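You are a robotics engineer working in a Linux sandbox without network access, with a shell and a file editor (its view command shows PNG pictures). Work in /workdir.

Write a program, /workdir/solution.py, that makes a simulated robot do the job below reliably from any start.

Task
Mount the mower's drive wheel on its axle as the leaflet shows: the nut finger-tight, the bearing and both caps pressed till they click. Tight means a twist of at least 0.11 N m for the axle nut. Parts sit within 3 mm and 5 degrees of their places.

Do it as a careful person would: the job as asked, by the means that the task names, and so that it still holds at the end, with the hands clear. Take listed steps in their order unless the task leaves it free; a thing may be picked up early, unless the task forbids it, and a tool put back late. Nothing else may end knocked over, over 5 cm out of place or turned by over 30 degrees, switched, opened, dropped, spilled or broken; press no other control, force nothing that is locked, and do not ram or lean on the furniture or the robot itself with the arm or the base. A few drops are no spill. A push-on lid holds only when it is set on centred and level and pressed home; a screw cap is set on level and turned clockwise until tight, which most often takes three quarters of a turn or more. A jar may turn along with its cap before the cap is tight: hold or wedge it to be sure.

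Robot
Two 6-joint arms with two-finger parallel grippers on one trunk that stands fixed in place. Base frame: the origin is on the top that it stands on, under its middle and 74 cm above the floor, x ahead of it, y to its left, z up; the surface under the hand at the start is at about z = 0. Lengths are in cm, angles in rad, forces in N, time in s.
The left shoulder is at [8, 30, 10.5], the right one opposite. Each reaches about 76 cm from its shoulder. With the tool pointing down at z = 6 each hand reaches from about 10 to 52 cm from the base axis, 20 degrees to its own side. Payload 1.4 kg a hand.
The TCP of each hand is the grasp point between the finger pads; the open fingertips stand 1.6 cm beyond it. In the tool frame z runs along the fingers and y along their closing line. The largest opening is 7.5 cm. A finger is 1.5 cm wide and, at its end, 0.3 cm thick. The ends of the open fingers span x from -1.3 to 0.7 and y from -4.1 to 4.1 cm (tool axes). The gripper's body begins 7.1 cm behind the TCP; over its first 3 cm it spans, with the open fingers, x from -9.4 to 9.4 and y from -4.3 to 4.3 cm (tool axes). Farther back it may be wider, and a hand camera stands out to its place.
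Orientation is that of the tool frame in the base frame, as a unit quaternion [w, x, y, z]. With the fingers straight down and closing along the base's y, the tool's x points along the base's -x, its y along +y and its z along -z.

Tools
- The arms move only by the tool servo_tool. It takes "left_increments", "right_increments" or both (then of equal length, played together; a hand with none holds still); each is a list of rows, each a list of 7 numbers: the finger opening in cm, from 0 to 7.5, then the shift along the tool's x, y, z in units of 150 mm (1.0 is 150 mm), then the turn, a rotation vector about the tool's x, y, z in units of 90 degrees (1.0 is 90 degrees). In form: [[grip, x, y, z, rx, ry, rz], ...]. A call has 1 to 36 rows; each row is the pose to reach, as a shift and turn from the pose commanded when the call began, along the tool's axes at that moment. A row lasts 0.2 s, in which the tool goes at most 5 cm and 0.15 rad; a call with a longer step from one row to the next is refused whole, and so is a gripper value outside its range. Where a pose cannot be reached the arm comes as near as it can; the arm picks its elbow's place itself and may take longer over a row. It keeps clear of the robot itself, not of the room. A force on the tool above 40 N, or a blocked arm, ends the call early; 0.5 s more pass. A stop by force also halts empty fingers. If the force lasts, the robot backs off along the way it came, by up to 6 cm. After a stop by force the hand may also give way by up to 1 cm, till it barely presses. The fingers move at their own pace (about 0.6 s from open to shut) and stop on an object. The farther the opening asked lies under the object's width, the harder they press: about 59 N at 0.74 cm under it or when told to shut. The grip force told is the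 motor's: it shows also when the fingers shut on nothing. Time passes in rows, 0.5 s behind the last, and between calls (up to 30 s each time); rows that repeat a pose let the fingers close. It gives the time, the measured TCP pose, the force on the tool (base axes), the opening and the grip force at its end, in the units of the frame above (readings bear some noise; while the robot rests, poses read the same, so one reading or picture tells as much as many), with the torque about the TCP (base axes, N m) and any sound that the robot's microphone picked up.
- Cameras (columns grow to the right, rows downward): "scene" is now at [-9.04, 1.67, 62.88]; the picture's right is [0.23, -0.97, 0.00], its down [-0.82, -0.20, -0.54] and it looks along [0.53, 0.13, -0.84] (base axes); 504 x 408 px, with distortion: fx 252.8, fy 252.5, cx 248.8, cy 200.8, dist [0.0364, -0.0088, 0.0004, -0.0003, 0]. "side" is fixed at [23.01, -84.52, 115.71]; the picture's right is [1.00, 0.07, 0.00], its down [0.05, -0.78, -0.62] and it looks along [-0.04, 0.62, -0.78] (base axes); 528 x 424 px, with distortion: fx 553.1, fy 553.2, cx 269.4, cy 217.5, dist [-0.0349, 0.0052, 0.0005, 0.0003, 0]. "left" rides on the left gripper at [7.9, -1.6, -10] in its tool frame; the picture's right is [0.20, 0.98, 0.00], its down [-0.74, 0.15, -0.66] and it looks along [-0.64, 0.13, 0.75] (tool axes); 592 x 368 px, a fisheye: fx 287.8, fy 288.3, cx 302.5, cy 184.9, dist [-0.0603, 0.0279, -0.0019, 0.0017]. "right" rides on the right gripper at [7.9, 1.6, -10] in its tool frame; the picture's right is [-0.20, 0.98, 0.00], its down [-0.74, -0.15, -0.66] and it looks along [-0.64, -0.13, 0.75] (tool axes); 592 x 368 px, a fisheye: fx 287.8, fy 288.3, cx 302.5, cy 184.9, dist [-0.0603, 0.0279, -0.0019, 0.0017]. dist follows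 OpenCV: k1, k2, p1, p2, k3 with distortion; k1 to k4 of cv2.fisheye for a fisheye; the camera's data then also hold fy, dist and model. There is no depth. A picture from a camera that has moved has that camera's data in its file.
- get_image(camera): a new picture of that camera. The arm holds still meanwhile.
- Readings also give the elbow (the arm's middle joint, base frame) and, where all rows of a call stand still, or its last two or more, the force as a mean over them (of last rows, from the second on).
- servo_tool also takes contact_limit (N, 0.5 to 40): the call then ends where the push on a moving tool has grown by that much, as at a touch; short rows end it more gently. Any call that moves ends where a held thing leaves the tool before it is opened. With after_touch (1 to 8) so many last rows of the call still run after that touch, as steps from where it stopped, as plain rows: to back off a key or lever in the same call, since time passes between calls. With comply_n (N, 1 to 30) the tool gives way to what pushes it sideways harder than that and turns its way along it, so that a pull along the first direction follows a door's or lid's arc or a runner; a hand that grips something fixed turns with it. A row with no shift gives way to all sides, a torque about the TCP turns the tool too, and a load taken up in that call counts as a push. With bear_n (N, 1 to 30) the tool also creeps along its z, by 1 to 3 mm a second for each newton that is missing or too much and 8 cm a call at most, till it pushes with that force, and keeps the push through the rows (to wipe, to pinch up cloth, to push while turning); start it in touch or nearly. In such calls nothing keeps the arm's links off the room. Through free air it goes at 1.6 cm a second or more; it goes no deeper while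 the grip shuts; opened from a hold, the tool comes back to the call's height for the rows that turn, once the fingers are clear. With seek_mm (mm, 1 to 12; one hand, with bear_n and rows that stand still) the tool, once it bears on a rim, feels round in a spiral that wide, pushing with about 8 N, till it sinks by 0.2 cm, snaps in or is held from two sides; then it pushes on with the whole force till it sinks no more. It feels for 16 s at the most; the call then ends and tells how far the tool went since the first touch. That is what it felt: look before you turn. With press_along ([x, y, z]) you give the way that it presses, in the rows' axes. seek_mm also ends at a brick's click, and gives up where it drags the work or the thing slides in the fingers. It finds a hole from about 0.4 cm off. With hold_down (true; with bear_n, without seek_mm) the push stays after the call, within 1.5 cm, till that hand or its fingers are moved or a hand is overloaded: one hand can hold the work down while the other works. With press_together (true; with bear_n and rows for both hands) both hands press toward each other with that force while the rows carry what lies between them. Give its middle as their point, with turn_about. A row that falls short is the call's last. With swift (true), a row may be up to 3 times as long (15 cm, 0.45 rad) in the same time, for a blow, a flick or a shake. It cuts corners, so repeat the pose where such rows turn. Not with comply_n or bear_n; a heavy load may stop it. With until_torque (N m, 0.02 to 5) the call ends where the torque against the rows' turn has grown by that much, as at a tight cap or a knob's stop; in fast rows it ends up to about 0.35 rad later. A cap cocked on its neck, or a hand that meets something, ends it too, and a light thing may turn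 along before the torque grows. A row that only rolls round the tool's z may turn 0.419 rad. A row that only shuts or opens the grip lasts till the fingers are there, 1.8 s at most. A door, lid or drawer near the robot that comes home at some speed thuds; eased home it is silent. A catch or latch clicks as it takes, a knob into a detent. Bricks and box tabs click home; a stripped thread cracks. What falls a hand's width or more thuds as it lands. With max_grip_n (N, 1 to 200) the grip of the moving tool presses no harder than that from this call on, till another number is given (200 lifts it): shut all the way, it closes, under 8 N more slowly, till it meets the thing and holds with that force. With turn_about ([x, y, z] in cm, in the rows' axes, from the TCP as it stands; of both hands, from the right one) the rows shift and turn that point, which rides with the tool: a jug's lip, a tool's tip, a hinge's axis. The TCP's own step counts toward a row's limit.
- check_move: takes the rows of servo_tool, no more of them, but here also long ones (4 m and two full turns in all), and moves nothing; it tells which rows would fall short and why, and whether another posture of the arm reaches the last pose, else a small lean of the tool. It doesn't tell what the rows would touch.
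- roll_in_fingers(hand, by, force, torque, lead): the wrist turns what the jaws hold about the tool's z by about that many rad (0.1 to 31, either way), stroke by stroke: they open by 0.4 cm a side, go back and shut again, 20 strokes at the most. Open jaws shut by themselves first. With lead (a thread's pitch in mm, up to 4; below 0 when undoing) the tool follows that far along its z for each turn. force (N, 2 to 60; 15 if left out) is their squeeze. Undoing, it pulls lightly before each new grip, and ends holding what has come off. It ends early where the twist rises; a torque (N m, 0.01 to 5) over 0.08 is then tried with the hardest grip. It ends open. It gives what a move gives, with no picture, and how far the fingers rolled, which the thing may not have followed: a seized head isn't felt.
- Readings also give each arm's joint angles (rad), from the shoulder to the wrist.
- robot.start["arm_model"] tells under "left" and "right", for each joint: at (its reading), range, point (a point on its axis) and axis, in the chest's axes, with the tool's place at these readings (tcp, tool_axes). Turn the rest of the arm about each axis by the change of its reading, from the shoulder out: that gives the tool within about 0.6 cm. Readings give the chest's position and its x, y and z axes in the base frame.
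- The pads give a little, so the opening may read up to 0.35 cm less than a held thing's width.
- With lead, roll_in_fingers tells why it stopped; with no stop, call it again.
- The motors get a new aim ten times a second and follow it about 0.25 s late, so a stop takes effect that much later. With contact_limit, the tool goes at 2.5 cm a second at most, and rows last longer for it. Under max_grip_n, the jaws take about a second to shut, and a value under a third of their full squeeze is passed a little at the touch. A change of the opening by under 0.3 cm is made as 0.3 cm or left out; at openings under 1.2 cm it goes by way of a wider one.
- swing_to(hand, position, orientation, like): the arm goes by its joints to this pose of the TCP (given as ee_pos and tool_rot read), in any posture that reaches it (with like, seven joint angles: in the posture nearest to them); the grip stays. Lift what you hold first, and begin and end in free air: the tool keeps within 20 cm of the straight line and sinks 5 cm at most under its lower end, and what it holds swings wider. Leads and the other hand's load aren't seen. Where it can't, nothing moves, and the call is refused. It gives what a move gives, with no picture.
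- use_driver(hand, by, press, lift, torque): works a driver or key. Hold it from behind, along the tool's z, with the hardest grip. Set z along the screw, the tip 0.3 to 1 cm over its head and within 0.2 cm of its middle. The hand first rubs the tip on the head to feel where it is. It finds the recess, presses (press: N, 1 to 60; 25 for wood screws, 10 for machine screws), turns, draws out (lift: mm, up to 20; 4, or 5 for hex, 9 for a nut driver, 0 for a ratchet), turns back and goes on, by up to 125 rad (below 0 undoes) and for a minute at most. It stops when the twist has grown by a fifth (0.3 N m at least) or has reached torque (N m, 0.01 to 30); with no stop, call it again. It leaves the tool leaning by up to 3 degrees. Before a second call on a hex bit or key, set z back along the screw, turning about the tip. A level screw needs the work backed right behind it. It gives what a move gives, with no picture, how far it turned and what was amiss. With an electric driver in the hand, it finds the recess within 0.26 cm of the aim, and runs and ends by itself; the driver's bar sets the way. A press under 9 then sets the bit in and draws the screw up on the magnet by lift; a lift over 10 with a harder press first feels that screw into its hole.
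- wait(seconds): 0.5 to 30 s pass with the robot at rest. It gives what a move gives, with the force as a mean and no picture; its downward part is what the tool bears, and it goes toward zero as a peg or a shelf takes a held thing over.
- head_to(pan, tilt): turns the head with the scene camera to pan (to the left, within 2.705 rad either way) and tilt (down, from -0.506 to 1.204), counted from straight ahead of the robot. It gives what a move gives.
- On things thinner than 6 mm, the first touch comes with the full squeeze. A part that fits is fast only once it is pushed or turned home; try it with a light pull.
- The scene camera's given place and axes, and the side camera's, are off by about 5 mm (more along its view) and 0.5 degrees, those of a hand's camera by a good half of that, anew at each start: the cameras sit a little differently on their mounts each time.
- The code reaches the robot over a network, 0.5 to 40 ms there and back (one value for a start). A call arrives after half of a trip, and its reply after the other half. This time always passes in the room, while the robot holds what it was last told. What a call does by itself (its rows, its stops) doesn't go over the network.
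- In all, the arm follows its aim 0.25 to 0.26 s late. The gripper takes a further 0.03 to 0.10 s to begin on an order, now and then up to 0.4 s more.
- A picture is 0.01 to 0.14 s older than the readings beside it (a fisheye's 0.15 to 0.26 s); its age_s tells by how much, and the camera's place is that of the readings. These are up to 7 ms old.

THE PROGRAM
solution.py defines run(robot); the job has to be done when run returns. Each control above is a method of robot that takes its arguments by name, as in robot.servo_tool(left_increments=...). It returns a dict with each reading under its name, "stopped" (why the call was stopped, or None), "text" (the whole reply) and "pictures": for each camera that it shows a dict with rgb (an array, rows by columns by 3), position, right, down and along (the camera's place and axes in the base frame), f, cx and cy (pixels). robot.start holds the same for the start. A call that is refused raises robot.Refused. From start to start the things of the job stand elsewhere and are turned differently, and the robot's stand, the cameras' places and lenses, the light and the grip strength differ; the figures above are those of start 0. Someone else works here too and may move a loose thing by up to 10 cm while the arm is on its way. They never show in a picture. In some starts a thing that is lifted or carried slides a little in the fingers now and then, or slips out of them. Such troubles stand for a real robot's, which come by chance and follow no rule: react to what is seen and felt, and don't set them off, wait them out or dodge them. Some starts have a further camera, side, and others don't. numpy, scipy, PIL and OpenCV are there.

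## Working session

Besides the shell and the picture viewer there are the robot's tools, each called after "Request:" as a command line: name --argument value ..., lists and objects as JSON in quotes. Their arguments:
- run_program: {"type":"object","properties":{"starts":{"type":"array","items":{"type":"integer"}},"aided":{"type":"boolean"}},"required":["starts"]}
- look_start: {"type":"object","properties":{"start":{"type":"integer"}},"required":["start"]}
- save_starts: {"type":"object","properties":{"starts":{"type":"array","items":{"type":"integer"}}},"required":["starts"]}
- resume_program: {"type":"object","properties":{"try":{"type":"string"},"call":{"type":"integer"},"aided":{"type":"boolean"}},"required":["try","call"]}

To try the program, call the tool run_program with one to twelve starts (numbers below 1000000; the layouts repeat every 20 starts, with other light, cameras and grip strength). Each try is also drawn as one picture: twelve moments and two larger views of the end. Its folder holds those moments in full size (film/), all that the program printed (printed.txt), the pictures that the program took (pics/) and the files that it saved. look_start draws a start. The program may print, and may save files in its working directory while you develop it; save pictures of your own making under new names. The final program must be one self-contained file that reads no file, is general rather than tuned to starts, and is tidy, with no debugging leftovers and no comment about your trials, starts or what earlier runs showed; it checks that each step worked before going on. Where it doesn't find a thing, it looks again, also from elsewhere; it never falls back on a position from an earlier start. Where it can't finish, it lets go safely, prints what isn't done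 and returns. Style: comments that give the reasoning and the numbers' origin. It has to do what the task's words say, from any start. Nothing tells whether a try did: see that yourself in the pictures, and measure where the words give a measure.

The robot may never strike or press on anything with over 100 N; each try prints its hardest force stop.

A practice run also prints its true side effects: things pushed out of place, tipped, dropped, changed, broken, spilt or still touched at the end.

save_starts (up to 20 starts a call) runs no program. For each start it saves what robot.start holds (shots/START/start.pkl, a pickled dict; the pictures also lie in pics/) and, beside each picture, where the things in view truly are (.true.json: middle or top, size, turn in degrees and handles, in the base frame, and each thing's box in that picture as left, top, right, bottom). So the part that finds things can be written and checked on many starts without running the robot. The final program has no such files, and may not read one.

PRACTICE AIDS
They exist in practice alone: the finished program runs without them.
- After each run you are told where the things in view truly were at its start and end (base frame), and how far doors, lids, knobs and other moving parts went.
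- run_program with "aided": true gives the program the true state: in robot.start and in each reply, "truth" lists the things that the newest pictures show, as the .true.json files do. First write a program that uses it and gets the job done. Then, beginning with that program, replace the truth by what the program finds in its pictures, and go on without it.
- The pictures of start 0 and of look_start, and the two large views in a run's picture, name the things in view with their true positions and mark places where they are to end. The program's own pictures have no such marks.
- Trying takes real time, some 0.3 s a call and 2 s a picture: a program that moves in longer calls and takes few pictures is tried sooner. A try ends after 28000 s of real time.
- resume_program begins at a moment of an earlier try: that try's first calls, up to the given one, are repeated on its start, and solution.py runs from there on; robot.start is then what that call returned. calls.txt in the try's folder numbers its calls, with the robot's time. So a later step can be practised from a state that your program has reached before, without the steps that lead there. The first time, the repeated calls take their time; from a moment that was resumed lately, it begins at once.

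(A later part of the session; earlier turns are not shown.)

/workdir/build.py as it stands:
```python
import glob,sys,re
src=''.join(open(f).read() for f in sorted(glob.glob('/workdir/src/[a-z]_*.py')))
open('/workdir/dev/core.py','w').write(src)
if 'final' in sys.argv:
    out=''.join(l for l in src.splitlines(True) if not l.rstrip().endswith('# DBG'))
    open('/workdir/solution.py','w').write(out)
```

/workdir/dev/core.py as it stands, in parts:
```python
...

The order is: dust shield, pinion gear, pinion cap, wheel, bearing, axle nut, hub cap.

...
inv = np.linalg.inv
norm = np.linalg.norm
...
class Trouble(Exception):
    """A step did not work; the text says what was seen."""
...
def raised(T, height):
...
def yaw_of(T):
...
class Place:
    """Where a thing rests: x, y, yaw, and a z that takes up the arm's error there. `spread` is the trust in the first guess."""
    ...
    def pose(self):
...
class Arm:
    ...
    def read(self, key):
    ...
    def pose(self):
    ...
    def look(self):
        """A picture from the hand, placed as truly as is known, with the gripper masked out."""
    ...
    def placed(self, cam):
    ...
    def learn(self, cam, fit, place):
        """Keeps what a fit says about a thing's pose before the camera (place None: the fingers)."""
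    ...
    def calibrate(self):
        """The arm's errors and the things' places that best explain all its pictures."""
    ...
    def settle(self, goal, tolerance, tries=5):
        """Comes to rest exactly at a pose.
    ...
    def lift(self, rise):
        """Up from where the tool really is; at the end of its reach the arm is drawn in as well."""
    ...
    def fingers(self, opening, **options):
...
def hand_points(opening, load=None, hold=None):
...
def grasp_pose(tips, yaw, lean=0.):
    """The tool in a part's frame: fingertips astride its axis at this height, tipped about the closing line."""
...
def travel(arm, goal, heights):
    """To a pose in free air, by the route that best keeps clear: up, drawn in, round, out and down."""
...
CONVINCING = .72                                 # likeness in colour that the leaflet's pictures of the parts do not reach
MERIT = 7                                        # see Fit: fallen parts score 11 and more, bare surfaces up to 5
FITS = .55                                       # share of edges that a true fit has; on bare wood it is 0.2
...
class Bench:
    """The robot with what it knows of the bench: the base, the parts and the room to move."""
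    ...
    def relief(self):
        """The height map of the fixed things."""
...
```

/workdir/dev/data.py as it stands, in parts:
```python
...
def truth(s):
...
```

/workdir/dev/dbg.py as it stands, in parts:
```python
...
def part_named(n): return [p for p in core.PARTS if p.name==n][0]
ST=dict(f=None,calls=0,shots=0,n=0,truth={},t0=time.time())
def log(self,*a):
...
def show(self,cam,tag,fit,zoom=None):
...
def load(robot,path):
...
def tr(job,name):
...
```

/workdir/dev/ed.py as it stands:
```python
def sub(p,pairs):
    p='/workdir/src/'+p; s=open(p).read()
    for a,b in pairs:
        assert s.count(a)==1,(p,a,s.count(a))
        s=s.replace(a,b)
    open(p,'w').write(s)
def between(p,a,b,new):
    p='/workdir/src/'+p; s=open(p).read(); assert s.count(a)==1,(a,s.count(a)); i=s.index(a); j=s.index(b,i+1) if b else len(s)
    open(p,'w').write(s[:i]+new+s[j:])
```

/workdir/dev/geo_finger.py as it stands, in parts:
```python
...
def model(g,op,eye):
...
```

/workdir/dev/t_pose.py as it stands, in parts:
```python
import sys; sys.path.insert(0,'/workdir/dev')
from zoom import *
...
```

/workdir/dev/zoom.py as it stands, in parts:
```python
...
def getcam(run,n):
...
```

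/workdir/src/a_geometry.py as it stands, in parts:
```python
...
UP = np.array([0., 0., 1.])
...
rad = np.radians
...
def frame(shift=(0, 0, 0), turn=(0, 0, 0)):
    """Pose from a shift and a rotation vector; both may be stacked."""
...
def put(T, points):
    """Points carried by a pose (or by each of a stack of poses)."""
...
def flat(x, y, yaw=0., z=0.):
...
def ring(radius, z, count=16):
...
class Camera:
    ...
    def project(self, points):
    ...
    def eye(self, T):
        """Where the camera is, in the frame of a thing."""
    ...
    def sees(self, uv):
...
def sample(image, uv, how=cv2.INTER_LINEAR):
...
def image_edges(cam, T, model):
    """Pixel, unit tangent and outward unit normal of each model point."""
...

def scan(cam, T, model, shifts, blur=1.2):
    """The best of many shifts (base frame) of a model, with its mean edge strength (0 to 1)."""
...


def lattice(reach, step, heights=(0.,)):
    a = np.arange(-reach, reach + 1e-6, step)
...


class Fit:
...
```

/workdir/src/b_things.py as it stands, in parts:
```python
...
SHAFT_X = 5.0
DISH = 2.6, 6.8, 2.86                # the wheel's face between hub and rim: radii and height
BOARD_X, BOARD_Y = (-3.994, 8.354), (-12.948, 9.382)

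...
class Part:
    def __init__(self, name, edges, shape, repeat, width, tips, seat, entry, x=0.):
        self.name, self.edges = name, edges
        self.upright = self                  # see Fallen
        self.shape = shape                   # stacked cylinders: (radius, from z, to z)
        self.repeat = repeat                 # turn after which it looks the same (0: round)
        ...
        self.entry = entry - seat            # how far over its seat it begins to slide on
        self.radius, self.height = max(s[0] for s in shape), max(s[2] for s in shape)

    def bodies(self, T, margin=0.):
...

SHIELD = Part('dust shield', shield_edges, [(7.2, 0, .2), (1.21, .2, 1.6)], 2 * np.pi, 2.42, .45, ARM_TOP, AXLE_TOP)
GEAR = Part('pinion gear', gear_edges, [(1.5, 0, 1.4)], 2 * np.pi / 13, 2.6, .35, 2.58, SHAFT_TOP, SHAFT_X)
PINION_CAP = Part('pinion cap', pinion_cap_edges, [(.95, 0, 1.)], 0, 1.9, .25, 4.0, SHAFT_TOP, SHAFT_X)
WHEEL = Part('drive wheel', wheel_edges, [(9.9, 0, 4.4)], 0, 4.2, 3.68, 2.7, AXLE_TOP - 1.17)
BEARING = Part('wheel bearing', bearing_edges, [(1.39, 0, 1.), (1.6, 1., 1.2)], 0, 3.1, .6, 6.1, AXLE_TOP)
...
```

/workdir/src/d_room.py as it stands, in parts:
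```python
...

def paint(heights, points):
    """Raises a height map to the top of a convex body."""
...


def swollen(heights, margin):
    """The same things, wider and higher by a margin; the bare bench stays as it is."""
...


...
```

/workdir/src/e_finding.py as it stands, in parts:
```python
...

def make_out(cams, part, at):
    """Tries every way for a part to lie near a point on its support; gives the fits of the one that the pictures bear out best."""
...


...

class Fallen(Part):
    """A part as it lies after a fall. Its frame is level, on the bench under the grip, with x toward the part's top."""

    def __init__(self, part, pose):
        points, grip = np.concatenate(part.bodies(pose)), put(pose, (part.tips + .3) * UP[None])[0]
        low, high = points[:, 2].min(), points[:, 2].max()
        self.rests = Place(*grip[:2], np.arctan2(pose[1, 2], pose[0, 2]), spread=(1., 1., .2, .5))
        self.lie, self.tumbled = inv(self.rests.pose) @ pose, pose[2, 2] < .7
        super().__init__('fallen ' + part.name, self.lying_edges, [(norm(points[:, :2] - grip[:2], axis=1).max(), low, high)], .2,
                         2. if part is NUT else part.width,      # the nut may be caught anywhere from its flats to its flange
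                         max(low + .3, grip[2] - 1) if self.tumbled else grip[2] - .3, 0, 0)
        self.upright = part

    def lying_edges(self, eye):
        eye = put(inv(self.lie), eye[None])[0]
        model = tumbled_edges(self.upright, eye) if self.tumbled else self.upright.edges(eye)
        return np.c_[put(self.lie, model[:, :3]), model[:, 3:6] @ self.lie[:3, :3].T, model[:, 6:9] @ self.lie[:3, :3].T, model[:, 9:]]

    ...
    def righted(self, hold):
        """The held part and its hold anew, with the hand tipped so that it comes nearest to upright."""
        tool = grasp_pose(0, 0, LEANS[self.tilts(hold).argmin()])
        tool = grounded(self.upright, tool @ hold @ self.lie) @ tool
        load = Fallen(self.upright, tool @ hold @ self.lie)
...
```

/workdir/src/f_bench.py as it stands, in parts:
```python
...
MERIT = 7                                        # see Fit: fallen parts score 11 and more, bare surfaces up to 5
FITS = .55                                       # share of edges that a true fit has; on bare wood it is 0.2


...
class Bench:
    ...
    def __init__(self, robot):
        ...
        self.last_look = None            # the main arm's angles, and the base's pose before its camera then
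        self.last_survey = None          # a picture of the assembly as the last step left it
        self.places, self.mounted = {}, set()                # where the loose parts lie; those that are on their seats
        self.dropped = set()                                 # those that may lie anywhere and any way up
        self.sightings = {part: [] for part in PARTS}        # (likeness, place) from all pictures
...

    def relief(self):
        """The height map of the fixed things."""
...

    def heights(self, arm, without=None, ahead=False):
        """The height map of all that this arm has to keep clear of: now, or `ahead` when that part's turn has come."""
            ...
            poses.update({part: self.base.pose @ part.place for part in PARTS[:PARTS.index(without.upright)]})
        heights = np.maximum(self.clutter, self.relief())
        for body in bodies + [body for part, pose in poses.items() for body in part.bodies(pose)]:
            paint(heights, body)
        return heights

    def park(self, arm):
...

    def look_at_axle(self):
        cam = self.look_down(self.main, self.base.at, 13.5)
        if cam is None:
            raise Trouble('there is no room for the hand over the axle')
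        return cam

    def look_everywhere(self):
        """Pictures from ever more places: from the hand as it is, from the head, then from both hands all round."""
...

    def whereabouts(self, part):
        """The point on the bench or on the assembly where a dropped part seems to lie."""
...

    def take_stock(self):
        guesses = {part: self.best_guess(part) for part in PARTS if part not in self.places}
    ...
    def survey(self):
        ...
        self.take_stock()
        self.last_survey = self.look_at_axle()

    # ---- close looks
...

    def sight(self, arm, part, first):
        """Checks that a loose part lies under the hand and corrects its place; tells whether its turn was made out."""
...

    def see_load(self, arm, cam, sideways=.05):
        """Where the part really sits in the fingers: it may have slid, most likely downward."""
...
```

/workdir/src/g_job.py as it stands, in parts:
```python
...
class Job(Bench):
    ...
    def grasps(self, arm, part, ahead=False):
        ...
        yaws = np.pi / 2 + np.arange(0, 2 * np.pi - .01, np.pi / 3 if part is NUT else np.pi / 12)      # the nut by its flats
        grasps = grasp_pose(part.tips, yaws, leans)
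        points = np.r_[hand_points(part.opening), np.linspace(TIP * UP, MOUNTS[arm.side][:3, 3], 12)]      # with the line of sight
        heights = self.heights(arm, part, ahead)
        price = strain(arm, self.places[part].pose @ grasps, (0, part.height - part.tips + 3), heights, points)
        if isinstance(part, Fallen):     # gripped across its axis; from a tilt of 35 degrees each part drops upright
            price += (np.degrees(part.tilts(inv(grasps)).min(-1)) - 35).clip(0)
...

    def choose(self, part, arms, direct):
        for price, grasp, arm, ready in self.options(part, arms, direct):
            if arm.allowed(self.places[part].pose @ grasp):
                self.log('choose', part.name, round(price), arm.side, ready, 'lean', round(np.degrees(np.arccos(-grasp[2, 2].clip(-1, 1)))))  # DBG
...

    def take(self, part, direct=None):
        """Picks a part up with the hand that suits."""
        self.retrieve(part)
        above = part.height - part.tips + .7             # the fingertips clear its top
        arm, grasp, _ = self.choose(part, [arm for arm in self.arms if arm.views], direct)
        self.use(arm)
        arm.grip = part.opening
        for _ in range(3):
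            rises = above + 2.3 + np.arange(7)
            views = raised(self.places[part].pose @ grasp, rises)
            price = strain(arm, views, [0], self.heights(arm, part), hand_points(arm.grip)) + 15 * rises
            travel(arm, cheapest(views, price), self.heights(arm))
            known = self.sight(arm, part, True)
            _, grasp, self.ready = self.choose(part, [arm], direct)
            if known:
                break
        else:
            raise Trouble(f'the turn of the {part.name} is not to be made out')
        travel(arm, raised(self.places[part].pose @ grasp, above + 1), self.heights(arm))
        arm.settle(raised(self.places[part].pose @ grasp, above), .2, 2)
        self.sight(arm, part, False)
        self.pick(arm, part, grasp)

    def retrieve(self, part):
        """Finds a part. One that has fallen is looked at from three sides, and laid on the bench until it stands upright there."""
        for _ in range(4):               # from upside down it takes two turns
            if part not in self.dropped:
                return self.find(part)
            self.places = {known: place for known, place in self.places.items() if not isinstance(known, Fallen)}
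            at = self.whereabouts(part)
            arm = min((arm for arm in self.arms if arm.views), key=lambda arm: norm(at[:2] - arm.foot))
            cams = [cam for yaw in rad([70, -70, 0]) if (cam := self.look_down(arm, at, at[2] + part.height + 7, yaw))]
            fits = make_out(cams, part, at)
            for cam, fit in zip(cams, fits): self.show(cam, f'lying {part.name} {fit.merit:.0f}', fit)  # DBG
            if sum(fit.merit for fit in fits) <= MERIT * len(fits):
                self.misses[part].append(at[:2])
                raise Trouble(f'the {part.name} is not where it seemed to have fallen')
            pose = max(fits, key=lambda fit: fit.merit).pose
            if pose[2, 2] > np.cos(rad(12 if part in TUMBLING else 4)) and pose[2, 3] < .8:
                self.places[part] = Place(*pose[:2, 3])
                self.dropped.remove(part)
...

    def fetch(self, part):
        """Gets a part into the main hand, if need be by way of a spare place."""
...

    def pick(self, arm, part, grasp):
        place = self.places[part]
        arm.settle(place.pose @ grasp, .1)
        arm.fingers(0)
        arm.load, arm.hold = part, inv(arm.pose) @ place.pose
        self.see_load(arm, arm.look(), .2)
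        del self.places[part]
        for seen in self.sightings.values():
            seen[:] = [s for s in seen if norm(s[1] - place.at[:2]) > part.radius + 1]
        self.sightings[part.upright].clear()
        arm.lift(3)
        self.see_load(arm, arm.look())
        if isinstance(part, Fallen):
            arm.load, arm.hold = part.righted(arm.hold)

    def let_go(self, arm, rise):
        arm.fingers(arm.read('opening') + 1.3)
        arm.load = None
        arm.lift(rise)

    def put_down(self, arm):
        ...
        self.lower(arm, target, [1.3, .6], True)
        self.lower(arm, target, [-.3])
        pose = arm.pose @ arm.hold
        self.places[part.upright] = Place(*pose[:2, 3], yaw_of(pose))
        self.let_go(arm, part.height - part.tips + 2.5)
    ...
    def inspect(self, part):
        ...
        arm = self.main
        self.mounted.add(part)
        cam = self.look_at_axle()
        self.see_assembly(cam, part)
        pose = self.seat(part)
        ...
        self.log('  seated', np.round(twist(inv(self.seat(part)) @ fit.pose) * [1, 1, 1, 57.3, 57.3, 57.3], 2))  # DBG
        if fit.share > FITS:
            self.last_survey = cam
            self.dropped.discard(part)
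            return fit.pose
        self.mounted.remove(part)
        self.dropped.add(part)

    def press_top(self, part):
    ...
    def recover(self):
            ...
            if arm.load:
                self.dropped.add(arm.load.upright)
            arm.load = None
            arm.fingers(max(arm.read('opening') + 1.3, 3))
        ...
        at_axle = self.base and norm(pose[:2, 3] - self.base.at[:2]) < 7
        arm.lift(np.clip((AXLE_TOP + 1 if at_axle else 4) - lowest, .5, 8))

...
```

```bash
cd /workdir && cp -r src /tmp/src_037 && cat > /tmp/e.py <<'EOF'
import sys; sys.path.insert(0,'/workdir/dev')
from ed import *
between('a_geometry.py','def scan(','def lattice','''def strengths(cam, T, model, shifts, blur):
    """The mean edge strength (0 to 1) under a model, for each of many shifts (base frame)."""
    smooth = cv2.GaussianBlur(cam.rgb, (0, 0), blur)
    _, _, normal = image_edges(cam, T, model)
    uv = cam.project(put(T, model[:, :3]) + shifts[:, None])
    step = sample(smooth, uv - .5 * normal) - sample(smooth, uv + .5 * normal)
    return (np.tanh(contrast(step, model[:, 9:]) / 5) * cam.sees(uv)).mean(1)


def scan(cam, T, model, shifts, blur=1.2):
    """The best of these shifts: its strength and the pose."""
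    score = strengths(cam, T, model, shifts, blur)
    return score.max(), frame(shifts[score.argmax()]) @ T


''')
sub('b_things.py',[
("DISH = 2.6, 6.8, 2.86                # the wheel's face between hub and rim: radii and height\n",""),
("""

SHIELD = Part(""","""

class Wheel(Part):
    def bodies(self, T, margin=0.):
        \"\"\"Its face lies 1.5 cm under hub and rim. The rim comes in pieces, as bodies are convex.\"\"\"
        inner, outer = ring(6.8, 4.4 + margin, 24), ring(9.9 + margin, 4.4 + margin, 24)
        rim = [np.r_[inner[[i - 1, i]], outer[[i - 1, i]], outer[[i - 1, i]] * (1, 1, 0)] for i in range(24)]
        return super().bodies(T, margin) + [put(T, piece) for piece in rim]


SHIELD = Part("""),
("WHEEL = Part('drive wheel', wheel_edges, [(9.9, 0, 4.4)]","WHEEL = Wheel('drive wheel', wheel_edges, [(9.9, 0, 2.86), (2.6, 2.86, 4.4)]"),
])
between('d_room.py','def paint(','def swollen','''def relief(bodies):
    """The height map of convex bodies."""
    heights = np.zeros(MAP_SHAPE, np.float32)
    for points in sorted(bodies, key=lambda points: points[:, 2].max()):
        outline = cv2.convexHull(np.transpose(cells(points)[::-1]).astype(np.int32))
        cv2.fillConvexPoly(heights, outline, float(points[:, 2].max()))
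    return heights


''')
between('e_finding.py','def make_out(','class Fallen','''def ways_to_lie(part, step):
    """Each way (edge model, pose) for a part to lie on the origin, turned in steps of so many degrees."""
    for tilt in (0, TUMBLING[part][0], 180) if part in TUMBLING else (0, 9, 18, 28):     # the wide ones can only lean
        # A cap shows its underside only by the hole, so the rest of the model must be the same either way up.
        edges = partial(tumbled_edges, part) if tilt > 45 or part in (PINION_CAP, HUB_CAP) else part.edges
        for yaw in np.arange(0, 360, step if tilt % 180 else 100 if part.repeat else 360):
            T = flat(0, 0, rad(yaw)) @ frame(turn=(0, rad(tilt), 0)) @ frame(-part.height / 2 * UP)
            yield edges, grounded(part, T) @ T


def likely_spots(cams, part, at, supports):
    """The few points within 10 cm of a place where a small part's outline shows best, on whatever is there."""
    spots = lattice(10, .2) + at
    spots[:, 2] = supports[cells(spots)]
    score = np.max([sum(strengths(cam, frame(at) @ T, edges(cam.eye(frame(at) @ T)), spots - at, 1.5) for cam in cams)
                    for edges, T in ways_to_lie(part, 30)], 0)
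    best = peaks(score.reshape(101, 101), 5).ravel()
    return spots[best][np.argsort(-score[best])[:4]]


def make_out(cams, part, at):
    """Tries every way for a part to lie near a point; gives the fits of the one that the pictures bear out best."""
    step, shifts, blur = (15, lattice(1.2, .1), 1.2) if part in TUMBLING else (45, lattice(6, .3, [0, 1.2, 2.4, 3.6]), 3)
    ways = [[Fit(cam, edges, scan(cam, frame(at) @ T, edges(cam.eye(frame(at) @ T)), shifts, blur)[1],
                 np.r_[[.2] * 3, rad([5, 5, 5])], (4 * blur, 3 * blur, 2 * blur, 2, 1.5)) for cam in cams]
            for edges, T in ways_to_lie(part, step)]
    return max(ways, key=merit)


def merit(fits):
    return np.mean([fit.merit for fit in fits])


''')
EOF
python3 /tmp/e.py && python3 build.py && cat dev/zoom.py && cat dev/t_pose.py
```

```text
import sys; sys.path.insert(0,'/workdir/dev')
from dbg import *
def getcam(run,n):
    d=pickle.load(open(f'/workdir/runs/{run}/cams/{n:03d}.pkl','rb')); c=Camera.__new__(Camera); c.__dict__.update(d); c.rgb=c.rgb.astype(np.float32); c.hidden=np.zeros(c.rgb.shape[:2],np.uint8)
    if c.fisheye: c.hide(put(c.tool, body) for body in finger_bodies(c.opening, .1) + [PALM]) if hasattr(c,'tool') else None
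    return c
def tile(cam,uv,h,text,fit=None,size=240):
    sc=size/(2*h); M=np.array([[sc,0,size/2-sc*uv[0]],[0,sc,size/2-sc*uv[1]]])
    im=cv2.warpAffine(np.clip(cam.rgb[...,::-1]*1.4,0,255).astype(np.uint8),M,(size,size),flags=cv2.INTER_CUBIC)
    if fit:
        for u,ok in zip(cam.project(fit.points),fit.agree): cv2.circle(im,tuple(np.round(M@[*u,1]).astype(int).tolist()),1,(0,255,0) if ok else (255,0,255),-1)
    im=np.ascontiguousarray(im[::-1,::-1]); cv2.putText(im,text,(3,12),0,.4,(0,255,255)); return im
def sheet(ims,c,out='/tmp/m.png'):
    while len(ims)%c: ims.append(ims[0]*0)
    cv2.imwrite(out,np.vstack([np.hstack(ims[i:i+c]) for i in range(0,len(ims),c)]))
def views(run):
    job=load(None,sorted(__import__('glob').glob(f'/workdir/runs/{run}/state_*.pkl'))[0])
    for l in open(f'/workdir/runs/{run}/log.txt'):
        if 'VIEW' in l:
            w=l.split('VIEW')[1].split(); part=part_named(' '.join(w[1:-1])); cam=getcam(run,int(w[-1]))
            arm=[a for a in job.arms if a.side==cam.side][0]; arm.error=cam.error; arm.placed(cam)
            yield part,cam,cam.truth[part.name]
import sys; sys.path.insert(0,'/workdir/dev')
from zoom import *
def upright_views():
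    for run in ('034_start13','034_start18','034_start16','034_start10'):
        job=load(None,f'/workdir/runs/{run}/state_surveyed.pkl'); seen={}
        for l in open(f'/workdir/runs/{run}/log.txt'):
            if '  fit ' in l and 'held' not in l and 'seat' not in l:
                name=l.split(' pic ')[1].split(':')[0].split(' ',1)
                if name[1] in [p.name for p in TUMBLING] and seen.get(name[1],0)<2 and float(l.split('share ')[1][:4])>.6:
                    seen[name[1]]=seen.get(name[1],0)+1; cam=getcam(run,int(name[0])); arm=[a for a in job.arms if a.side==cam.side][0]; arm.error=cam.error; arm.placed(cam)
                    yield part_named(name[1]),cam,cam.truth[name[1]]
import itertools
src=itertools.chain(*[views(r) if r!='up' else upright_views() for r in sys.argv[1:]])
ims=[]
tilt=lambda f:np.degrees(np.arccos(f.pose[2,2].clip(-1,1))); dr=lambda f:np.degrees(np.arctan2(f.pose[1,2],f.pose[0,2]))
for part,group in itertools.groupby(src,key=lambda v:v[0]):
    group=list(group); cams=[g[1] for g in group]; t=group[0][2]
    t0=time.time(); c=np.array(t['centre']); z0=t.get('support',0)
    ways=make_out(cams,part,np.r_[c[:2]+(.7,.2),z0],2.)
    print(part.name,t['tilt'],f'{time.time()-t0:.1f}s')
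    for sel in list(itertools.combinations(range(min(len(cams),3)),2))+([(0,1,2)] if len(cams)>2 else []):
        sc=lambda w:sum(w[i].merit for i in sel); r=sorted(ways,key=sc)[::-1]; b=r[0][sel[0]]
        rival=next(w for w in r if w[sel[0]].pose[:3,2]@b.pose[:3,2]<.8)
        print('   ',sel,' | '.join(f"{tilt(w[sel[0]]):.0f}/{dr(w[sel[0]]):.0f} {sc(w):.0f}" for w in (r[0],rival)),np.round([r[0][i].share for i in sel],2))
    for cam,f in zip(cams,r[0]): ims.append(tile(cam,cam.project(put(f.pose,part.height/2*UP[None])[0]),20*(part.radius+.6)/1.2,f"{part.name} {t['tilt']} {tilt(f):.0f} {f.share:.2f}",f,size=300 if 'up' not in sys.argv else 160))
sheet(ims,4 if len(ims)<=20 else 8)
```

```bash
cd /workdir && cat > /tmp/e.py <<'EOF'
import sys; sys.path.insert(0,'/workdir/dev')
from ed import *
between('f_bench.py','    def relief(self):','    def heights(','')
between('f_bench.py','    def whereabouts(','    def take_stock(','''    def make_out_near(self, cams, part, at):
        """The fits of a dropped part near a place, or None. What another part or the axle explains does not count."""
        others = [place.at[:2] for place in self.places.values()] + [self.base.at[:2]] * (part in (GEAR, BEARING))
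        supports = relief(self.fixtures() + [body for other, place in self.places.items() for body in other.bodies(place.pose)])
        ways = [make_out(cams, part, spot) for spot in (likely_spots(cams, part, at, supports) if part in TUMBLING else [at * (1, 1, 0)])]
        for w in ways: self.log('  candidate', np.round(w[0].pose[:3, 3], 1), round(merit(w), 1), np.round([f.share for f in w], 2))  # DBG
        return max((fits for fits in ways if merit(fits) > MERIT and all(norm(fits[0].pose[:2, 3] - p) > 1.5 for p in others)),
                   key=merit, default=None)

''')
sub('f_bench.py',[
("""        self.last_survey = None          # a picture of the assembly as the last step left it
""",""),
("        self.dropped = set()                                 # those that may lie anywhere and any way up",
 "        self.dropped = {}                                    # those that may lie any way up, and near where"),
("""        heights = np.maximum(self.clutter, self.relief())
        for body in bodies + [body for part, pose in poses.items() for body in part.bodies(pose)]:
            paint(heights, body)
        return heights
""","""        bodies += [body for part, pose in poses.items() for body in part.bodies(pose)]
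        return np.maximum(self.clutter, relief(self.fixtures() + bodies))
"""),
("""        self.last_survey = self.look_at_axle()
""",""),
("""    def look_at_axle(self):
        cam = self.look_down(self.main, self.base.at, 13.5)
        if cam is None:
            raise Trouble('there is no room for the hand over the axle')
        return cam

""",""),
("FITS = .55                                       # share of edges that a true fit has; on bare wood it is 0.2\n",
 "FITS = .55                                       # share of edges that a true fit has; on bare wood it is 0.2\n"
 "SEATED = .65                                     # ... on a seat: over 0.7 with the part, under 0.6 without\n"),
])
between('f_bench.py','    def sight(','    def see_load(','''    def sight(self, arm, part):
        """Checks that a loose part lies under the hand and measures it anew; tells whether its turn was made out."""
        cam, place = arm.look(), self.places[part]
        heights = np.arange(-.8, 1.3, .4) if part.radius > 5 else [0]          # a wide part shows an error of height, too
        fit = locate(cam, part, place.pose, 2.3 + part.radius / 4, np.arange(0, part.repeat + .01, rad(5)), heights)
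        self.confirm(cam, part, fit)
        place = self.places[part] = Place(*fit.pose[:2, 3], yaw_of(fit.pose))
        if self.clutter[cells(place.at)]:
            self.unmap(part)
        arm.learn(cam, fit, place)
        arm.calibrate()
        # The side hole scores over 0.3 in the light, the bare disc up to 0.15. If unseen, it lies beyond the fingers.
        if part is SHIELD and scan(cam, fit.pose, SIDE_HOLE, lattice(.14, .07))[0] < .25:
            self.places[part] = Place(*place.at[:2], yaw_of(cam.tool) + np.pi)
            return False
        return True

    def refine(self, arm, cam, part):
        """Corrects a part's place by one more picture. A fallen part's model is rough, so it may miss in one."""
        fit = locate(cam, part, self.places[part].pose, .5 if part is part.upright else .9)
        if part is part.upright:
            self.confirm(cam, part, fit)
        else: self.show(cam, part.name, fit)  # DBG
        if fit.share > FITS:
            arm.learn(cam, fit, self.places[part])
            arm.calibrate()

    def confirm(self, cam, part, fit):
        self.show(cam, part.name, fit)  # DBG
        if fit.share < FITS or fit.seen < .4:
            self.misses[part].append(self.places.pop(part).at[:2])
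            self.search(cam)
            raise Trouble(f'the {part.name} is not where it was seen')

''')
between('g_job.py','    def take(self','    def fetch(','''    def take(self, part, direct=None):
        """Picks a part up with the hand that suits."""
        self.retrieve(part)
        arm, grasp, _ = self.choose(part, self.arms, direct)
        self.use(arm)
        arm.grip = part.opening
        for _ in range(3):
            rises = part.clearance + 2.3 + np.arange(7)
            views = raised(self.places[part].pose @ grasp, rises)
            price = strain(arm, views, [0], self.heights(arm, part), hand_points(arm.grip)) + 15 * rises
            travel(arm, cheapest(views, price), self.heights(arm))
            known = self.sight(arm, part)
            _, grasp, self.ready = self.choose(part, [arm], direct)
            if known:
                return self.pick(arm, part, grasp)
        raise Trouble(f'the turn of the {part.name} is not to be made out')

    def retrieve(self, part):
        """Finds a part. One that has fallen is looked at from three sides, and laid on the bench until it stands upright there."""
        for _ in range(5):               # from upside down it takes two turns
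            if part not in self.dropped:
                return self.find(part)
            if part in self.places:
                self.dropped[part] = self.places.pop(part).pose[:3, 3]
            self.places = {known: place for known, place in self.places.items() if known is known.upright}
            at = self.dropped[part]
            arm = min((arm for arm in self.arms if arm.views), key=lambda arm: norm(at[:2] - arm.foot))
            cams = [cam for yaw in rad([70, -70, 0]) if (cam := self.look_down(arm, at, 12 if part in TUMBLING else 15, yaw))]
            fits = cams and self.make_out_near(cams, part, at)
            if not fits:                 # it has rolled off, so its colour has to tell where
                self.misses[part].append(at[:2])
                for cam in cams:
                    self.search(cam)
                self.find(part)
                continue
            for cam, fit in zip(cams, fits): self.show(cam, f'lying {part.name} {fit.merit:.0f}', fit)  # DBG
            pose = max(fits, key=lambda fit: fit.merit).pose
            self.dropped[part] = pose[:3, 3]
            if pose[2, 2] > np.cos(rad(12 if part in TUMBLING else 4)) and pose[2, 3] < .8:
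                self.places[part] = Place(*pose[:2, 3])
                del self.dropped[part]
            else:
                self.right(arm, cams, Fallen(part, pose))
        raise Trouble(f'the {part.name} does not stand upright yet')

    def right(self, arm, cams, fallen):
        """Picks a fallen part up and lays it on the bench as near to upright as one grip allows."""
        self.places[fallen], self.ready = fallen.rests, False
        for cam in cams:
            self.refine(arm, arm.placed(cam), fallen)
        arm, grasp, _ = self.choose(fallen, self.arms, False)
        self.use(arm)
        self.pick(arm, fallen, grasp)
        self.put_down(arm)

''')
between('g_job.py','    def pick(self','    def let_go(','''    def pick(self, arm, part, grasp):
        place, arm.grip = self.places[part], part.opening
        travel(arm, raised(place.pose @ grasp, part.clearance + 1), self.heights(arm))
        arm.settle(raised(place.pose @ grasp, part.clearance), .2, 2)
        self.refine(arm, arm.look(), part)
        arm.settle(place.pose @ grasp, .1)
        arm.fingers(0, max_grip_n=200)
        arm.load, arm.hold = part, inv(arm.pose) @ place.pose
        self.see_load(arm, arm.look(), .2)
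        del self.places[part]
        for seen in self.sightings.values():
            seen[:] = [s for s in seen if norm(s[1] - place.at[:2]) > part.radius + 1]
        self.sightings[part.upright].clear()
        arm.lift(3)
        self.see_load(arm, arm.look())
        if part is not part.upright:
            arm.load, arm.hold = part.righted(arm.hold)

''')
sub('g_job.py',[
("        grasps = grasp_pose(part.tips, yaws, leans)\n","        grasps = part.slant @ grasp_pose(part.tips, yaws, leans)\n"),
("        if isinstance(part, Fallen):     # gripped across its axis;","        if part.tumbled:                 # gripped across its axis;"),
("""    def choose(self, part, arms, direct):
        for price, grasp, arm, ready in self.options(part, arms, direct):
""","""    def choose(self, part, arms, direct):
        for price, grasp, arm, ready in self.options(part, [arm for arm in arms if arm.views], direct):
"""),
("""        self.lower(arm, target, [-.3])
        pose = arm.pose @ arm.hold
""","""        if part.tumbled:                 # in a loose grip the bench turns it flat; let go on its edge, it would fall back
            self.lower(arm, target, [.2])
            arm.fingers(0, max_grip_n=2)
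        self.lower(arm, target, [-.7 if part.tumbled else -.3])
        pose = arm.pose @ arm.hold
"""),
("""        arm.fingers(arm.read('opening') + 1.3)
        arm.load = None
        arm.lift(rise)
""","""        arm.fingers(arm.read('opening') + 1.3, max_grip_n=200)
        arm.load = None
        arm.lift(rise)
"""),
("""        self.mounted.add(part)
        cam = self.look_at_axle()
""","""        self.dropped.setdefault(part, self.seat(part)[:3, 3])
        cam = self.look_down(arm, self.base.at, 13.5)
        if cam is None:
            raise Trouble('there is no room for the hand over the axle')
        self.mounted.add(part)
"""),
("""        if fit.share > FITS:
            self.last_survey = cam
            self.dropped.discard(part)
            return fit.pose
        self.mounted.remove(part)
        self.dropped.add(part)
""","""        if fit.share > SEATED:
            del self.dropped[part]
            return fit.pose
        self.mounted.remove(part)
"""),
("""                self.dropped.add(arm.load.upright)
""","""                self.dropped[arm.load.upright] = (arm.pose @ arm.hold)[:3, 3]
"""),
("        arm.lift(np.clip((AXLE_TOP + 1 if at_axle else 4) - lowest, .5, 8))","        arm.lift(np.clip((AXLE_TOP + 1 if at_axle or not arm.load else 4) - lowest, .5, 8))"),
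])
sub('b_things.py',[
("        self.upright = self                  # see Fallen\n","        self.upright, self.tumbled, self.slant = self, False, np.eye(4)      # see Fallen\n"),
("        self.radius, self.height = max(s[0] for s in shape), max(s[2] for s in shape)\n",
 "        self.radius, self.height = max(s[0] for s in shape), max(s[2] for s in shape)\n"
 "        self.clearance = self.height - tips + .7                             # how far up from the grip the fingertips clear it\n"),
])
between('e_finding.py','class Fallen','    def lying_edges','''class Fallen(Part):
    """A part as it lies after a fall. Its frame is level, on the bench under the grip, with x toward the part's top."""

    def __init__(self, part, pose):
        points, grip = np.concatenate(part.bodies(pose)), put(pose, (part.tips + .3) * UP[None])[0]
        low, high, tumbled = points[:, 2].min(), points[:, 2].max(), pose[2, 2] < .7
        self.rests = Place(*grip[:2], np.arctan2(pose[1, 2], pose[0, 2]), spread=(1., 1., .2, .5))
        self.lie = inv(self.rests.pose) @ pose
        super().__init__('fallen ' + part.name, self.lying_edges, [(norm(points[:, :2] - grip[:2], axis=1).max(), low, high)], .2,
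                         2. if part is NUT else part.width,      # the nut may be caught anywhere from its flats to its flange
                         max(low + .3, grip[2] - 1) if tumbled else grip[2] - .3, 0, 0)
        self.upright, self.tumbled = part, tumbled
        if not tumbled:                  # one that only leans is gripped along its own axis
            self.slant = self.lie @ frame((part.tips - self.tips) * UP)

''')
sub('e_finding.py',[("""        tool = grasp_pose(0, 0, LEANS[self.tilts(hold).argmin()])
""","""        if not self.tumbled:
            return self.upright, hold @ self.lie
        tool = grasp_pose(0, 0, LEANS[self.tilts(hold).argmin()])
""")])
EOF
python3 /tmp/e.py && python3 build.py && grep -n "paint\|DISH\|last_survey\|look_at_axle\|whereabouts" src/*.py; cat > dev/t_drop.py <<'EOF'
import sys; sys.path.insert(0,'/workdir/dev')
from zoom import *
import glob
def state(run,call):
    best=None
    for l in open(f'/workdir/runs/{run}/log.txt'):
        if '== saved' in l and int(l.split('at call')[1].split()[0])<=call: best=l.split('saved ')[1].split()[0]
    return load(None,f'/workdir/runs/{run}/state_{best}.pkl')
for run in sys.argv[1:]:
    L=open(f'/workdir/runs/{run}/log.txt').read().splitlines(); done=set()
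    for i,l in enumerate(L):
        if ' lying ' in l and ' lying ' not in L[i-1]:
            pics=[int(x.split(' pic ')[1].split()[0]) for x in L[i:i+3] if ' lying ' in x]
            part=part_named(l.split(' lying ')[1].split(':')[0].rsplit(' ',1)[0]); call=int(l[1:].split()[0])
            cams=[getcam(run,n) for n in pics]; t=cams[-1].truth[part.name]
            key=(part.name,t['tilt'],round(t['centre'][2]),round(float(l.split('share ')[1][:4])>.6))
            if key in done: continue
            done.add(key)
            job=state(run,call); job.places.pop(part,None); job.log=lambda *a:print('     ',*a)
            for cam in cams:
                arm=[a for a in job.arms if a.side==cam.side][0]; arm.error=cam.error; arm.placed(cam)
            at=cams[-1].tool[:3,3]+(3,-2,0); t0=time.time()
            print(run,call,part.name,'truth',t['centre'],t['tilt'],'looked at',np.round(cams[-1].tool[:3,3],1))
            fits=job.make_out_near(cams,part,at)
            print('   ->',fits and (np.round(fits[0].pose[:3,3],1),round(np.degrees(np.arccos(fits[0].pose[2,2].clip(-1,1))))),f'{time.time()-t0:.0f}s',flush=True)
EOF
(python3 dev/t_drop.py 037_start0 037_start13 037_start3 > /tmp/o1.txt 2>&1 &) ; timeout 550 python3 dev/t_drop.py 037_start1 037_start7 037_start8 > /tmp/o2.txt 2>&1; sleep 20; cat /tmp/o1.txt /tmp/o2.txt
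```

```text
037_start0 199 pinion gear truth [32.9, 42.3, 3.5] 0 looked at [26.8 20.5 11. ]
        candidate [24.  23.   3.4] 10.3 [0.75 0.68 0.67]
        candidate [35.7 16.7  1.5] 1.3 [0.44 0.63 0.54]
        candidate [32.8  9.3  3.2] 5.6 [0.51 0.7  0.71]
        candidate [33.3 15.3  4.1] 4.7 [0.62 0.67 0.57]
   -> (array([24. , 23. ,  3.4]), 86) 12s
037_start0 378 axle nut truth [24.5, 13.2, 6.4] 17 looked at [25.8 13.8 13.7]
        candidate [26.4 13.7  5.4] 24.4 [0.85 0.83 0.9 ]
        candidate [34.9  4.3  1.7] 1.4 [0.48 0.44 0.4 ]
        candidate [27.  10.3  5.6] 1.4 [0.58 0.35 0.4 ]
        candidate [22.1 17.9  5.6] -2.5 [0.52 0.27 0.46]
   -> (array([26.4, 13.7,  5.4]), 16) 11s
037_start0 406 axle nut truth [24.5, 13.2, 6.4] 18 looked at [25.9 13.8 13.7]
        candidate [26.4 13.7  5.5] 24.4 [0.85 0.73 0.98]
        candidate [34.9  4.3  1.7] 2.7 [0.48 0.52 0.46]
        candidate [27.7 10.1  5.6] 1.5 [0.4  0.44 0.48]
        candidate [22.8 20.3  5.6] -2.1 [0.42 0.39 0.4 ]
   -> (array([26.4, 13.7,  5.5]), 16) 11s
037_start0 437 axle nut truth [26.5, 12.4, 6.1] 0 looked at [27.3 12.3 13.8]
        candidate [28.1 12.6  5.5] 22.9 [0.94 0.81 0.92]
        candidate [34.9  4.1  1.8] 1.6 [0.48 0.48 0.44]
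        candidate [29.3 10.   5.6] 0.0 [0.46 0.38 0.44]
        candidate [27.1 15.4  7.4] 4.6 [0.4  0.65 0.5 ]
   -> (array([28.1, 12.6,  5.5]), 2) 11s
037_start0 471 axle nut truth [10.0, 9.1, 0.6] 0 looked at [12.   9.1  8.3]
        candidate [11.7  9.2 -0.1] 25.5 [0.98 0.92 0.96]
        candidate [22.6 12.5  7. ] -1.0 [0.44 0.29 0.5 ]
        candidate [23.6  4.   1.7] 1.1 [0.52 0.48 0.8 ]
        candidate [15.4 -1.8 -0. ] -3.6 [0.46 0.4  0.35]
   -> (array([11.7,  9.2, -0.1]), 3) 12s
037_start0 630 hub cap truth [16.7, 6.8, 1.5] 0 looked at [20.9  9.4 17.4]
        candidate [18.3  6.8 -0.2] 24.5 [0.88 0.72 0.93]
        candidate [26.   3.5  4.3] -7.2 [0.22 0.22 0.24]
        candidate [35.2  6.1  4.3] -4.3 [0.36 0.33 0.27]
        candidate [30.8  0.6 -0.1] -6.0 [0.26 0.3  0.37]
   -> (array([18.3,  6.8, -0.2]), 3) 8s
037_start0 664 hub cap truth [16.7, 6.8, 1.5] 0 looked at [19.2  7.4 13.3]
        candidate [18.4  6.9 -0.2] 25.0 [0.94 0.7  0.96]
        candidate [26.8 11.3  8.1] -5.1 [0.08 0.42 0.35]
        candidate [25.5  3.4  4.3] -6.4 [0.5  0.23 0.25]
        candidate [29.5  5.9  9.6] -5.1 [0.37 0.22 0.29]
   -> (array([18.4,  6.9, -0.2]), 1) 8s
037_start13 168 pinion gear truth [31.6, 10.4, 3.0] 4 looked at [33.1 11.4 14.1]
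        candidate [32.7 10.6  2.4] 47.8 [1.   0.93 0.96]
        candidate [36.2  5.1  4.9] 13.4 [0.59 0.78 0.65]
        candidate [38.2  4.6  3.2] 3.7 [0.54 0.82 0.51]
        candidate [28.6  8.3  3.2] 6.4 [0.69 0.6  0.6 ]
   -> (array([32.7, 10.6,  2.4]), 1) 13s
037_start13 201 pinion gear truth [16.7, 15.1, 0.7] 0 looked at [18.3 15.2  8.5]
        candidate [18.1 15.4 -0. ] 44.2 [1.   0.91 0.99]
        candidate [28.4  5.1  3.2] 5.6 [0.51 0.54 0.54]
        candidate [29.3 21.7  3.3] 5.2 [0.59 0.   0.6 ]
        candidate [14.6  6.4  1.6] 2.4 [0.6  0.7  0.56]
   -> (array([18.1, 15.4, -0. ]), 0) 13s
037_start13 420 axle nut truth [28.0, 11.9, 6.5] 104 looked at [29.1 12.8 14.3]
        candidate [39.5  4.2  1.7] 2.5 [0.52 0.42 0.44]
        candidate [28.9 11.7  6.6] 12.5 [0.71 0.41 0.81]
        candidate [31.5 15.7  7.3] 3.5 [0.46 0.5  0.42]
        candidate [32.1 10.   5.6] -3.3 [0.42 0.38 0.35]
   -> (array([28.9, 11.7,  6.6]), 99) 11s
037_start1 211 pinion cap truth [35.8, 37.3, 0.9] 84 looked at [35.4 35.3 10.5]
        candidate [35.9 37.8  1.1] 32.1 [1.   0.84 0.81]
        candidate [29.  32.7  2.7] -3.0 [0.28 0.43 0.4 ]
        candidate [36.8 30.8  3.4] -6.3 [0.3  0.25 0.19]
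        candidate [38.3 24.9  3.4] -1.6 [0.   0.35 0.28]
   -> (array([35.9, 37.8,  1.1]), 97) 8s
037_start1 244 pinion cap truth [22.3, 5.2, 0.5] 180 looked at [23.3  6.   8.5]
        candidate [22.7  5.3  1.1] 39.9 [0.9  0.96 0.87]
        candidate [36.2 12.5  4.4] -1.9 [0.44 0.   0.3 ]
        candidate [32.7 14.   2.7] -4.1 [0.26 0.   0.31]
        candidate [20.2 14.3  1. ] -4.3 [0.18 0.27 0.  ]
   -> (array([22.7,  5.3,  1.1]), 172) 8s
037_start1 386 pinion cap truth [23.8, 5.9, 0.5] 0 looked at [23.6  6.   8.5]
        candidate [24.2  6.1 -0.1] 34.4 [1.   0.98 0.93]
        candidate [36.2 12.6  4.4] -1.7 [0.35 0.   0.33]
        candidate [33.1 13.5  1.8] -4.2 [0.31 0.   0.41]
        candidate [20.3 15.   0.9] -4.5 [0.19 0.27 0.  ]
   -> (array([24.2,  6.1, -0.1]), 2) 8s
037_start1 485 wheel bearing truth [28.3, 21.9, 6.3] 8 looked at [28.5 22.5 13.9]
        candidate [28.5 22.   5.6] 54.3 [0.82 0.83 0.91]
        candidate [31.3 25.4  8.2] 15.8 [0.53 0.65 0.51]
        candidate [23.7 24.9  6.9] 4.9 [0.41 0.39 0.57]
        candidate [34.2 20.8  7. ] 4.0 [0.5  0.42 0.41]
   -> (array([28.5, 22. ,  5.6]), 7) 9s
037_start1 538 wheel bearing truth [29.9, 45.1, 0.6] 0 looked at [29.6 44.8  8.3]
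        candidate [29.9 45.2 -0.1] 67.2 [0.93 0.95 0.94]
        candidate [37.  34.2  3.2] 4.0 [0.   0.54 0.78]
        candidate [40.1 31.8  1.4] 3.5 [0.   0.49 0.65]
        candidate [39.  51.7  1.3] -4.5 [0.57 0.43 0.53]
   -> (array([29.9, 45.2, -0.1]), 0) 9s
037_start1 613 axle nut truth [27.6, 1.3, 0.6] 0 looked at [28.1  1.6  8.7]
        candidate [28.1  1.4 -0.1] 29.0 [1.   0.96 0.98]
        candidate [ 35. -10.   0.] -5.3 [0.42 0.31 0.42]
        candidate [29.5 -8.6 -0. ] -5.9 [0.38 0.35 0.33]
        candidate [ 19.9 -10.8   0. ] -3.0 [0.   0.44 0.33]
   -> (array([28.1,  1.4, -0.1]), 2) 12s
037_start7 232 pinion cap truth [38.0, 20.7, 2.3] 180 looked at [38.  21.5 10.3]
        candidate [37.9 21.1  2.8] 36.7 [0.84 0.84 0.87]
        candidate [34.8 18.9  2.8] 3.7 [0.5  0.69 0.56]
        candidate [37.6 16.3  2.7] 1.2 [0.39 0.44 0.61]
        candidate [39.4 26.4  2.8] 1.5 [0.52 0.56 0.46]
   -> (array([37.9, 21.1,  2.8]), 173) 8s
037_start7 287 pinion cap truth [21.9, 18.6, 0.5] 180 looked at [21.1 18.2  8.2]
        candidate [21.9 19.   1. ] 31.7 [0.81 0.75 0.79]
        candidate [29.9 14.2  1.8] -0.6 [0.62 0.46 0.44]
        candidate [27.7 19.2  2.8] -3.6 [0.52 0.49 0.47]
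        candidate [32.8 12.8  2.8] -0.2 [0.42 0.48 0.46]
   -> (array([21.9, 19. ,  1. ]), 177) 8s
037_start7 489 pinion cap truth [25.4, 8.1, 0.5] 180 looked at [32.1 22.6 13.8]
        candidate [34.4 18.9  2.6] 3.3 [0.57 0.45 0.63]
        candidate [37.6 18.9  2.8] 2.8 [0.52 0.48 0.59]
        candidate [28.4 19.1  2.8] 1.0 [0.48 0.57 0.41]
        candidate [39.7 31.5  2.7] -0.5 [0.63 0.57 0.52]
   -> None 8s
037_start8 237 drive wheel truth [32.9, 28.1, 3.6] 8 looked at [34.6 28.4 12.2]
        candidate [34.  27.5  1.4] 92.7 [0.95 0.92 0.92]
   -> (array([34. , 27.5,  1.4]), 8) 14s
```

```bash
cd /workdir && tail -8 /tmp/o1.txt; cat > dev/t_pose.py <<'EOF'
import sys; sys.path.insert(0,'/workdir/dev')
from zoom import *
import itertools
for part,group in itertools.groupby(views(sys.argv[1]),key=lambda v:v[0]):
    group=list(group); cams=[g[1] for g in group]; t=group[0][2]; c=np.array(t['centre'])
    at=np.r_[c[:2]+(3,2),0]
    for spot in likely_spots(cams[:3],part,at,np.zeros(MAP_SHAPE))[:2]:
        f=make_out(cams[:3],part,spot); print(part.name,t['centre'],t['tilt'],'->',np.round(f[0].pose[:3,3],1),round(np.degrees(np.arccos(f[0].pose[2,2]))),round(merit(f),1),np.round([x.share for x in f],2))
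EOF
python3 dev/t_pose.py 035_start13
```

```text
        candidate [32.1 10.   5.6] -3.3 [0.42 0.38 0.35]
   -> (array([28.9, 11.7,  6.6]), 99) 11s
037_start13 506 axle nut truth [28.0, 11.9, 6.5] 104 looked at [ 40.6 -51.4  13.8]
        candidate [ 42.6 -60.6   1.1] 4.9 [0.32 0.59 0.51]
        candidate [ 40.1 -61.   -0. ] 1.0 [0.36 0.5  0.5 ]
        candidate [ 39.7 -49.2   1.2] 1.4 [0.54 0.5  0.54]
        candidate [ 41.9 -51.4   1.1] 3.2 [0.38 0.47 0.54]
   -> None 11s
axle nut [13.9, 2.0, 1.0] 104 -> [14.5  2.7  1. ] 103 14.9 [0.85 0.74 0.68]
axle nut [13.9, 2.0, 1.0] 104 -> [28.   5.6 -0. ] 1 -1.0 [0.54 0.46 0.62]
pinion cap [17.6, 11.8, 0.5] 180 -> [18.8 12.2  0.9] 173 39.0 [0.9  0.91 0.85]
pinion cap [17.6, 11.8, 0.5] 180 -> [31.1 25.2  0.9] 84 3.0 [0.63 0.5  0.48]
wheel bearing [19.8, -3.3, 1.5] 79 -> [20.4 -2.6  1.3] 80 20.6 [0.63 0.85 0.76]
wheel bearing [19.8, -3.3, 1.5] 79 -> [28.2  9.9  1.4] 77 4.4 [0.59 0.7  0.51]
pinion gear [22.0, 5.6, 1.3] 90 -> [34.   4.6  1.5] 88 6.6 [0.63 0.73 0.56]
pinion gear [22.0, 5.6, 1.3] 90 -> [23.8  6.   1.5] 94 13.4 [0.62 0.9  0.66]
hub cap [10.8, -9.3, 2.5] 90 -> [10.8 -7.8  2.4] 86 20.9 [0.72 0.8  0.72]
hub cap [10.8, -9.3, 2.5] 90 -> [15.4  3.2  2.5] 95 -4.9 [0.31 0.48 0.37]
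```

```bash
cd /workdir && python3 - <<'EOF'
import sys; sys.path.insert(0,'/workdir/dev')
from ed import *
sub('f_bench.py',[("MERIT = 7                                        # see Fit: fallen parts score 11 and more, bare surfaces up to 5","MERIT = 9                                        # see Fit: fallen parts score 12 and more, other things mostly under 6")])
s=open('dev/drv_drop.py').read()
s=s[:s.index('_where=')]+'''_near=Bench.make_out_near
def near_(self,cams,part,at):
    self.log('WHERE',part.name,np.round(at,1))
    if part.name in ST['truth']: tr(self,part.name)
    return _near(self,cams,part,at)
Bench.make_out_near=near_
'''
open('dev/drv_drop.py','w').write(s)
plans={0:{'pinion gear':.5,'axle nut':-4},
 1:{'pinion cap':-3,'wheel bearing':-5},
 3:{'dust shield':-9,'pinion gear':-4,'hub cap':-5},
 7:{'drive wheel':-13,'pinion cap':.6,'wheel bearing':.6},
 8:{'drive wheel':.3,'axle nut':-8,'hub cap':-9},
 13:{'wheel bearing':-2,'axle nut':-2},
 2:{'dust shield':-4,'hub cap':-2},
 4:{'drive wheel':-6,'wheel bearing':-10},
 5:{'dust shield':-13,'pinion cap':-1.5},
 6:{'pinion gear':-1.5,'axle nut':-11},
 10:{'drive wheel':-17,'hub cap':-12},
 18:{'pinion cap':-9,'wheel bearing':-8}}
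open('/workdir/solution.py','w').write(f'PLANS={plans!r}\n'+open('/workdir/dev/drv_drop.py').read())
EOF
python3 build.py && python3 -m pyflakes dev/core.py 2>&1 | head
```

```text
python3.13: No module named pyflakes
```

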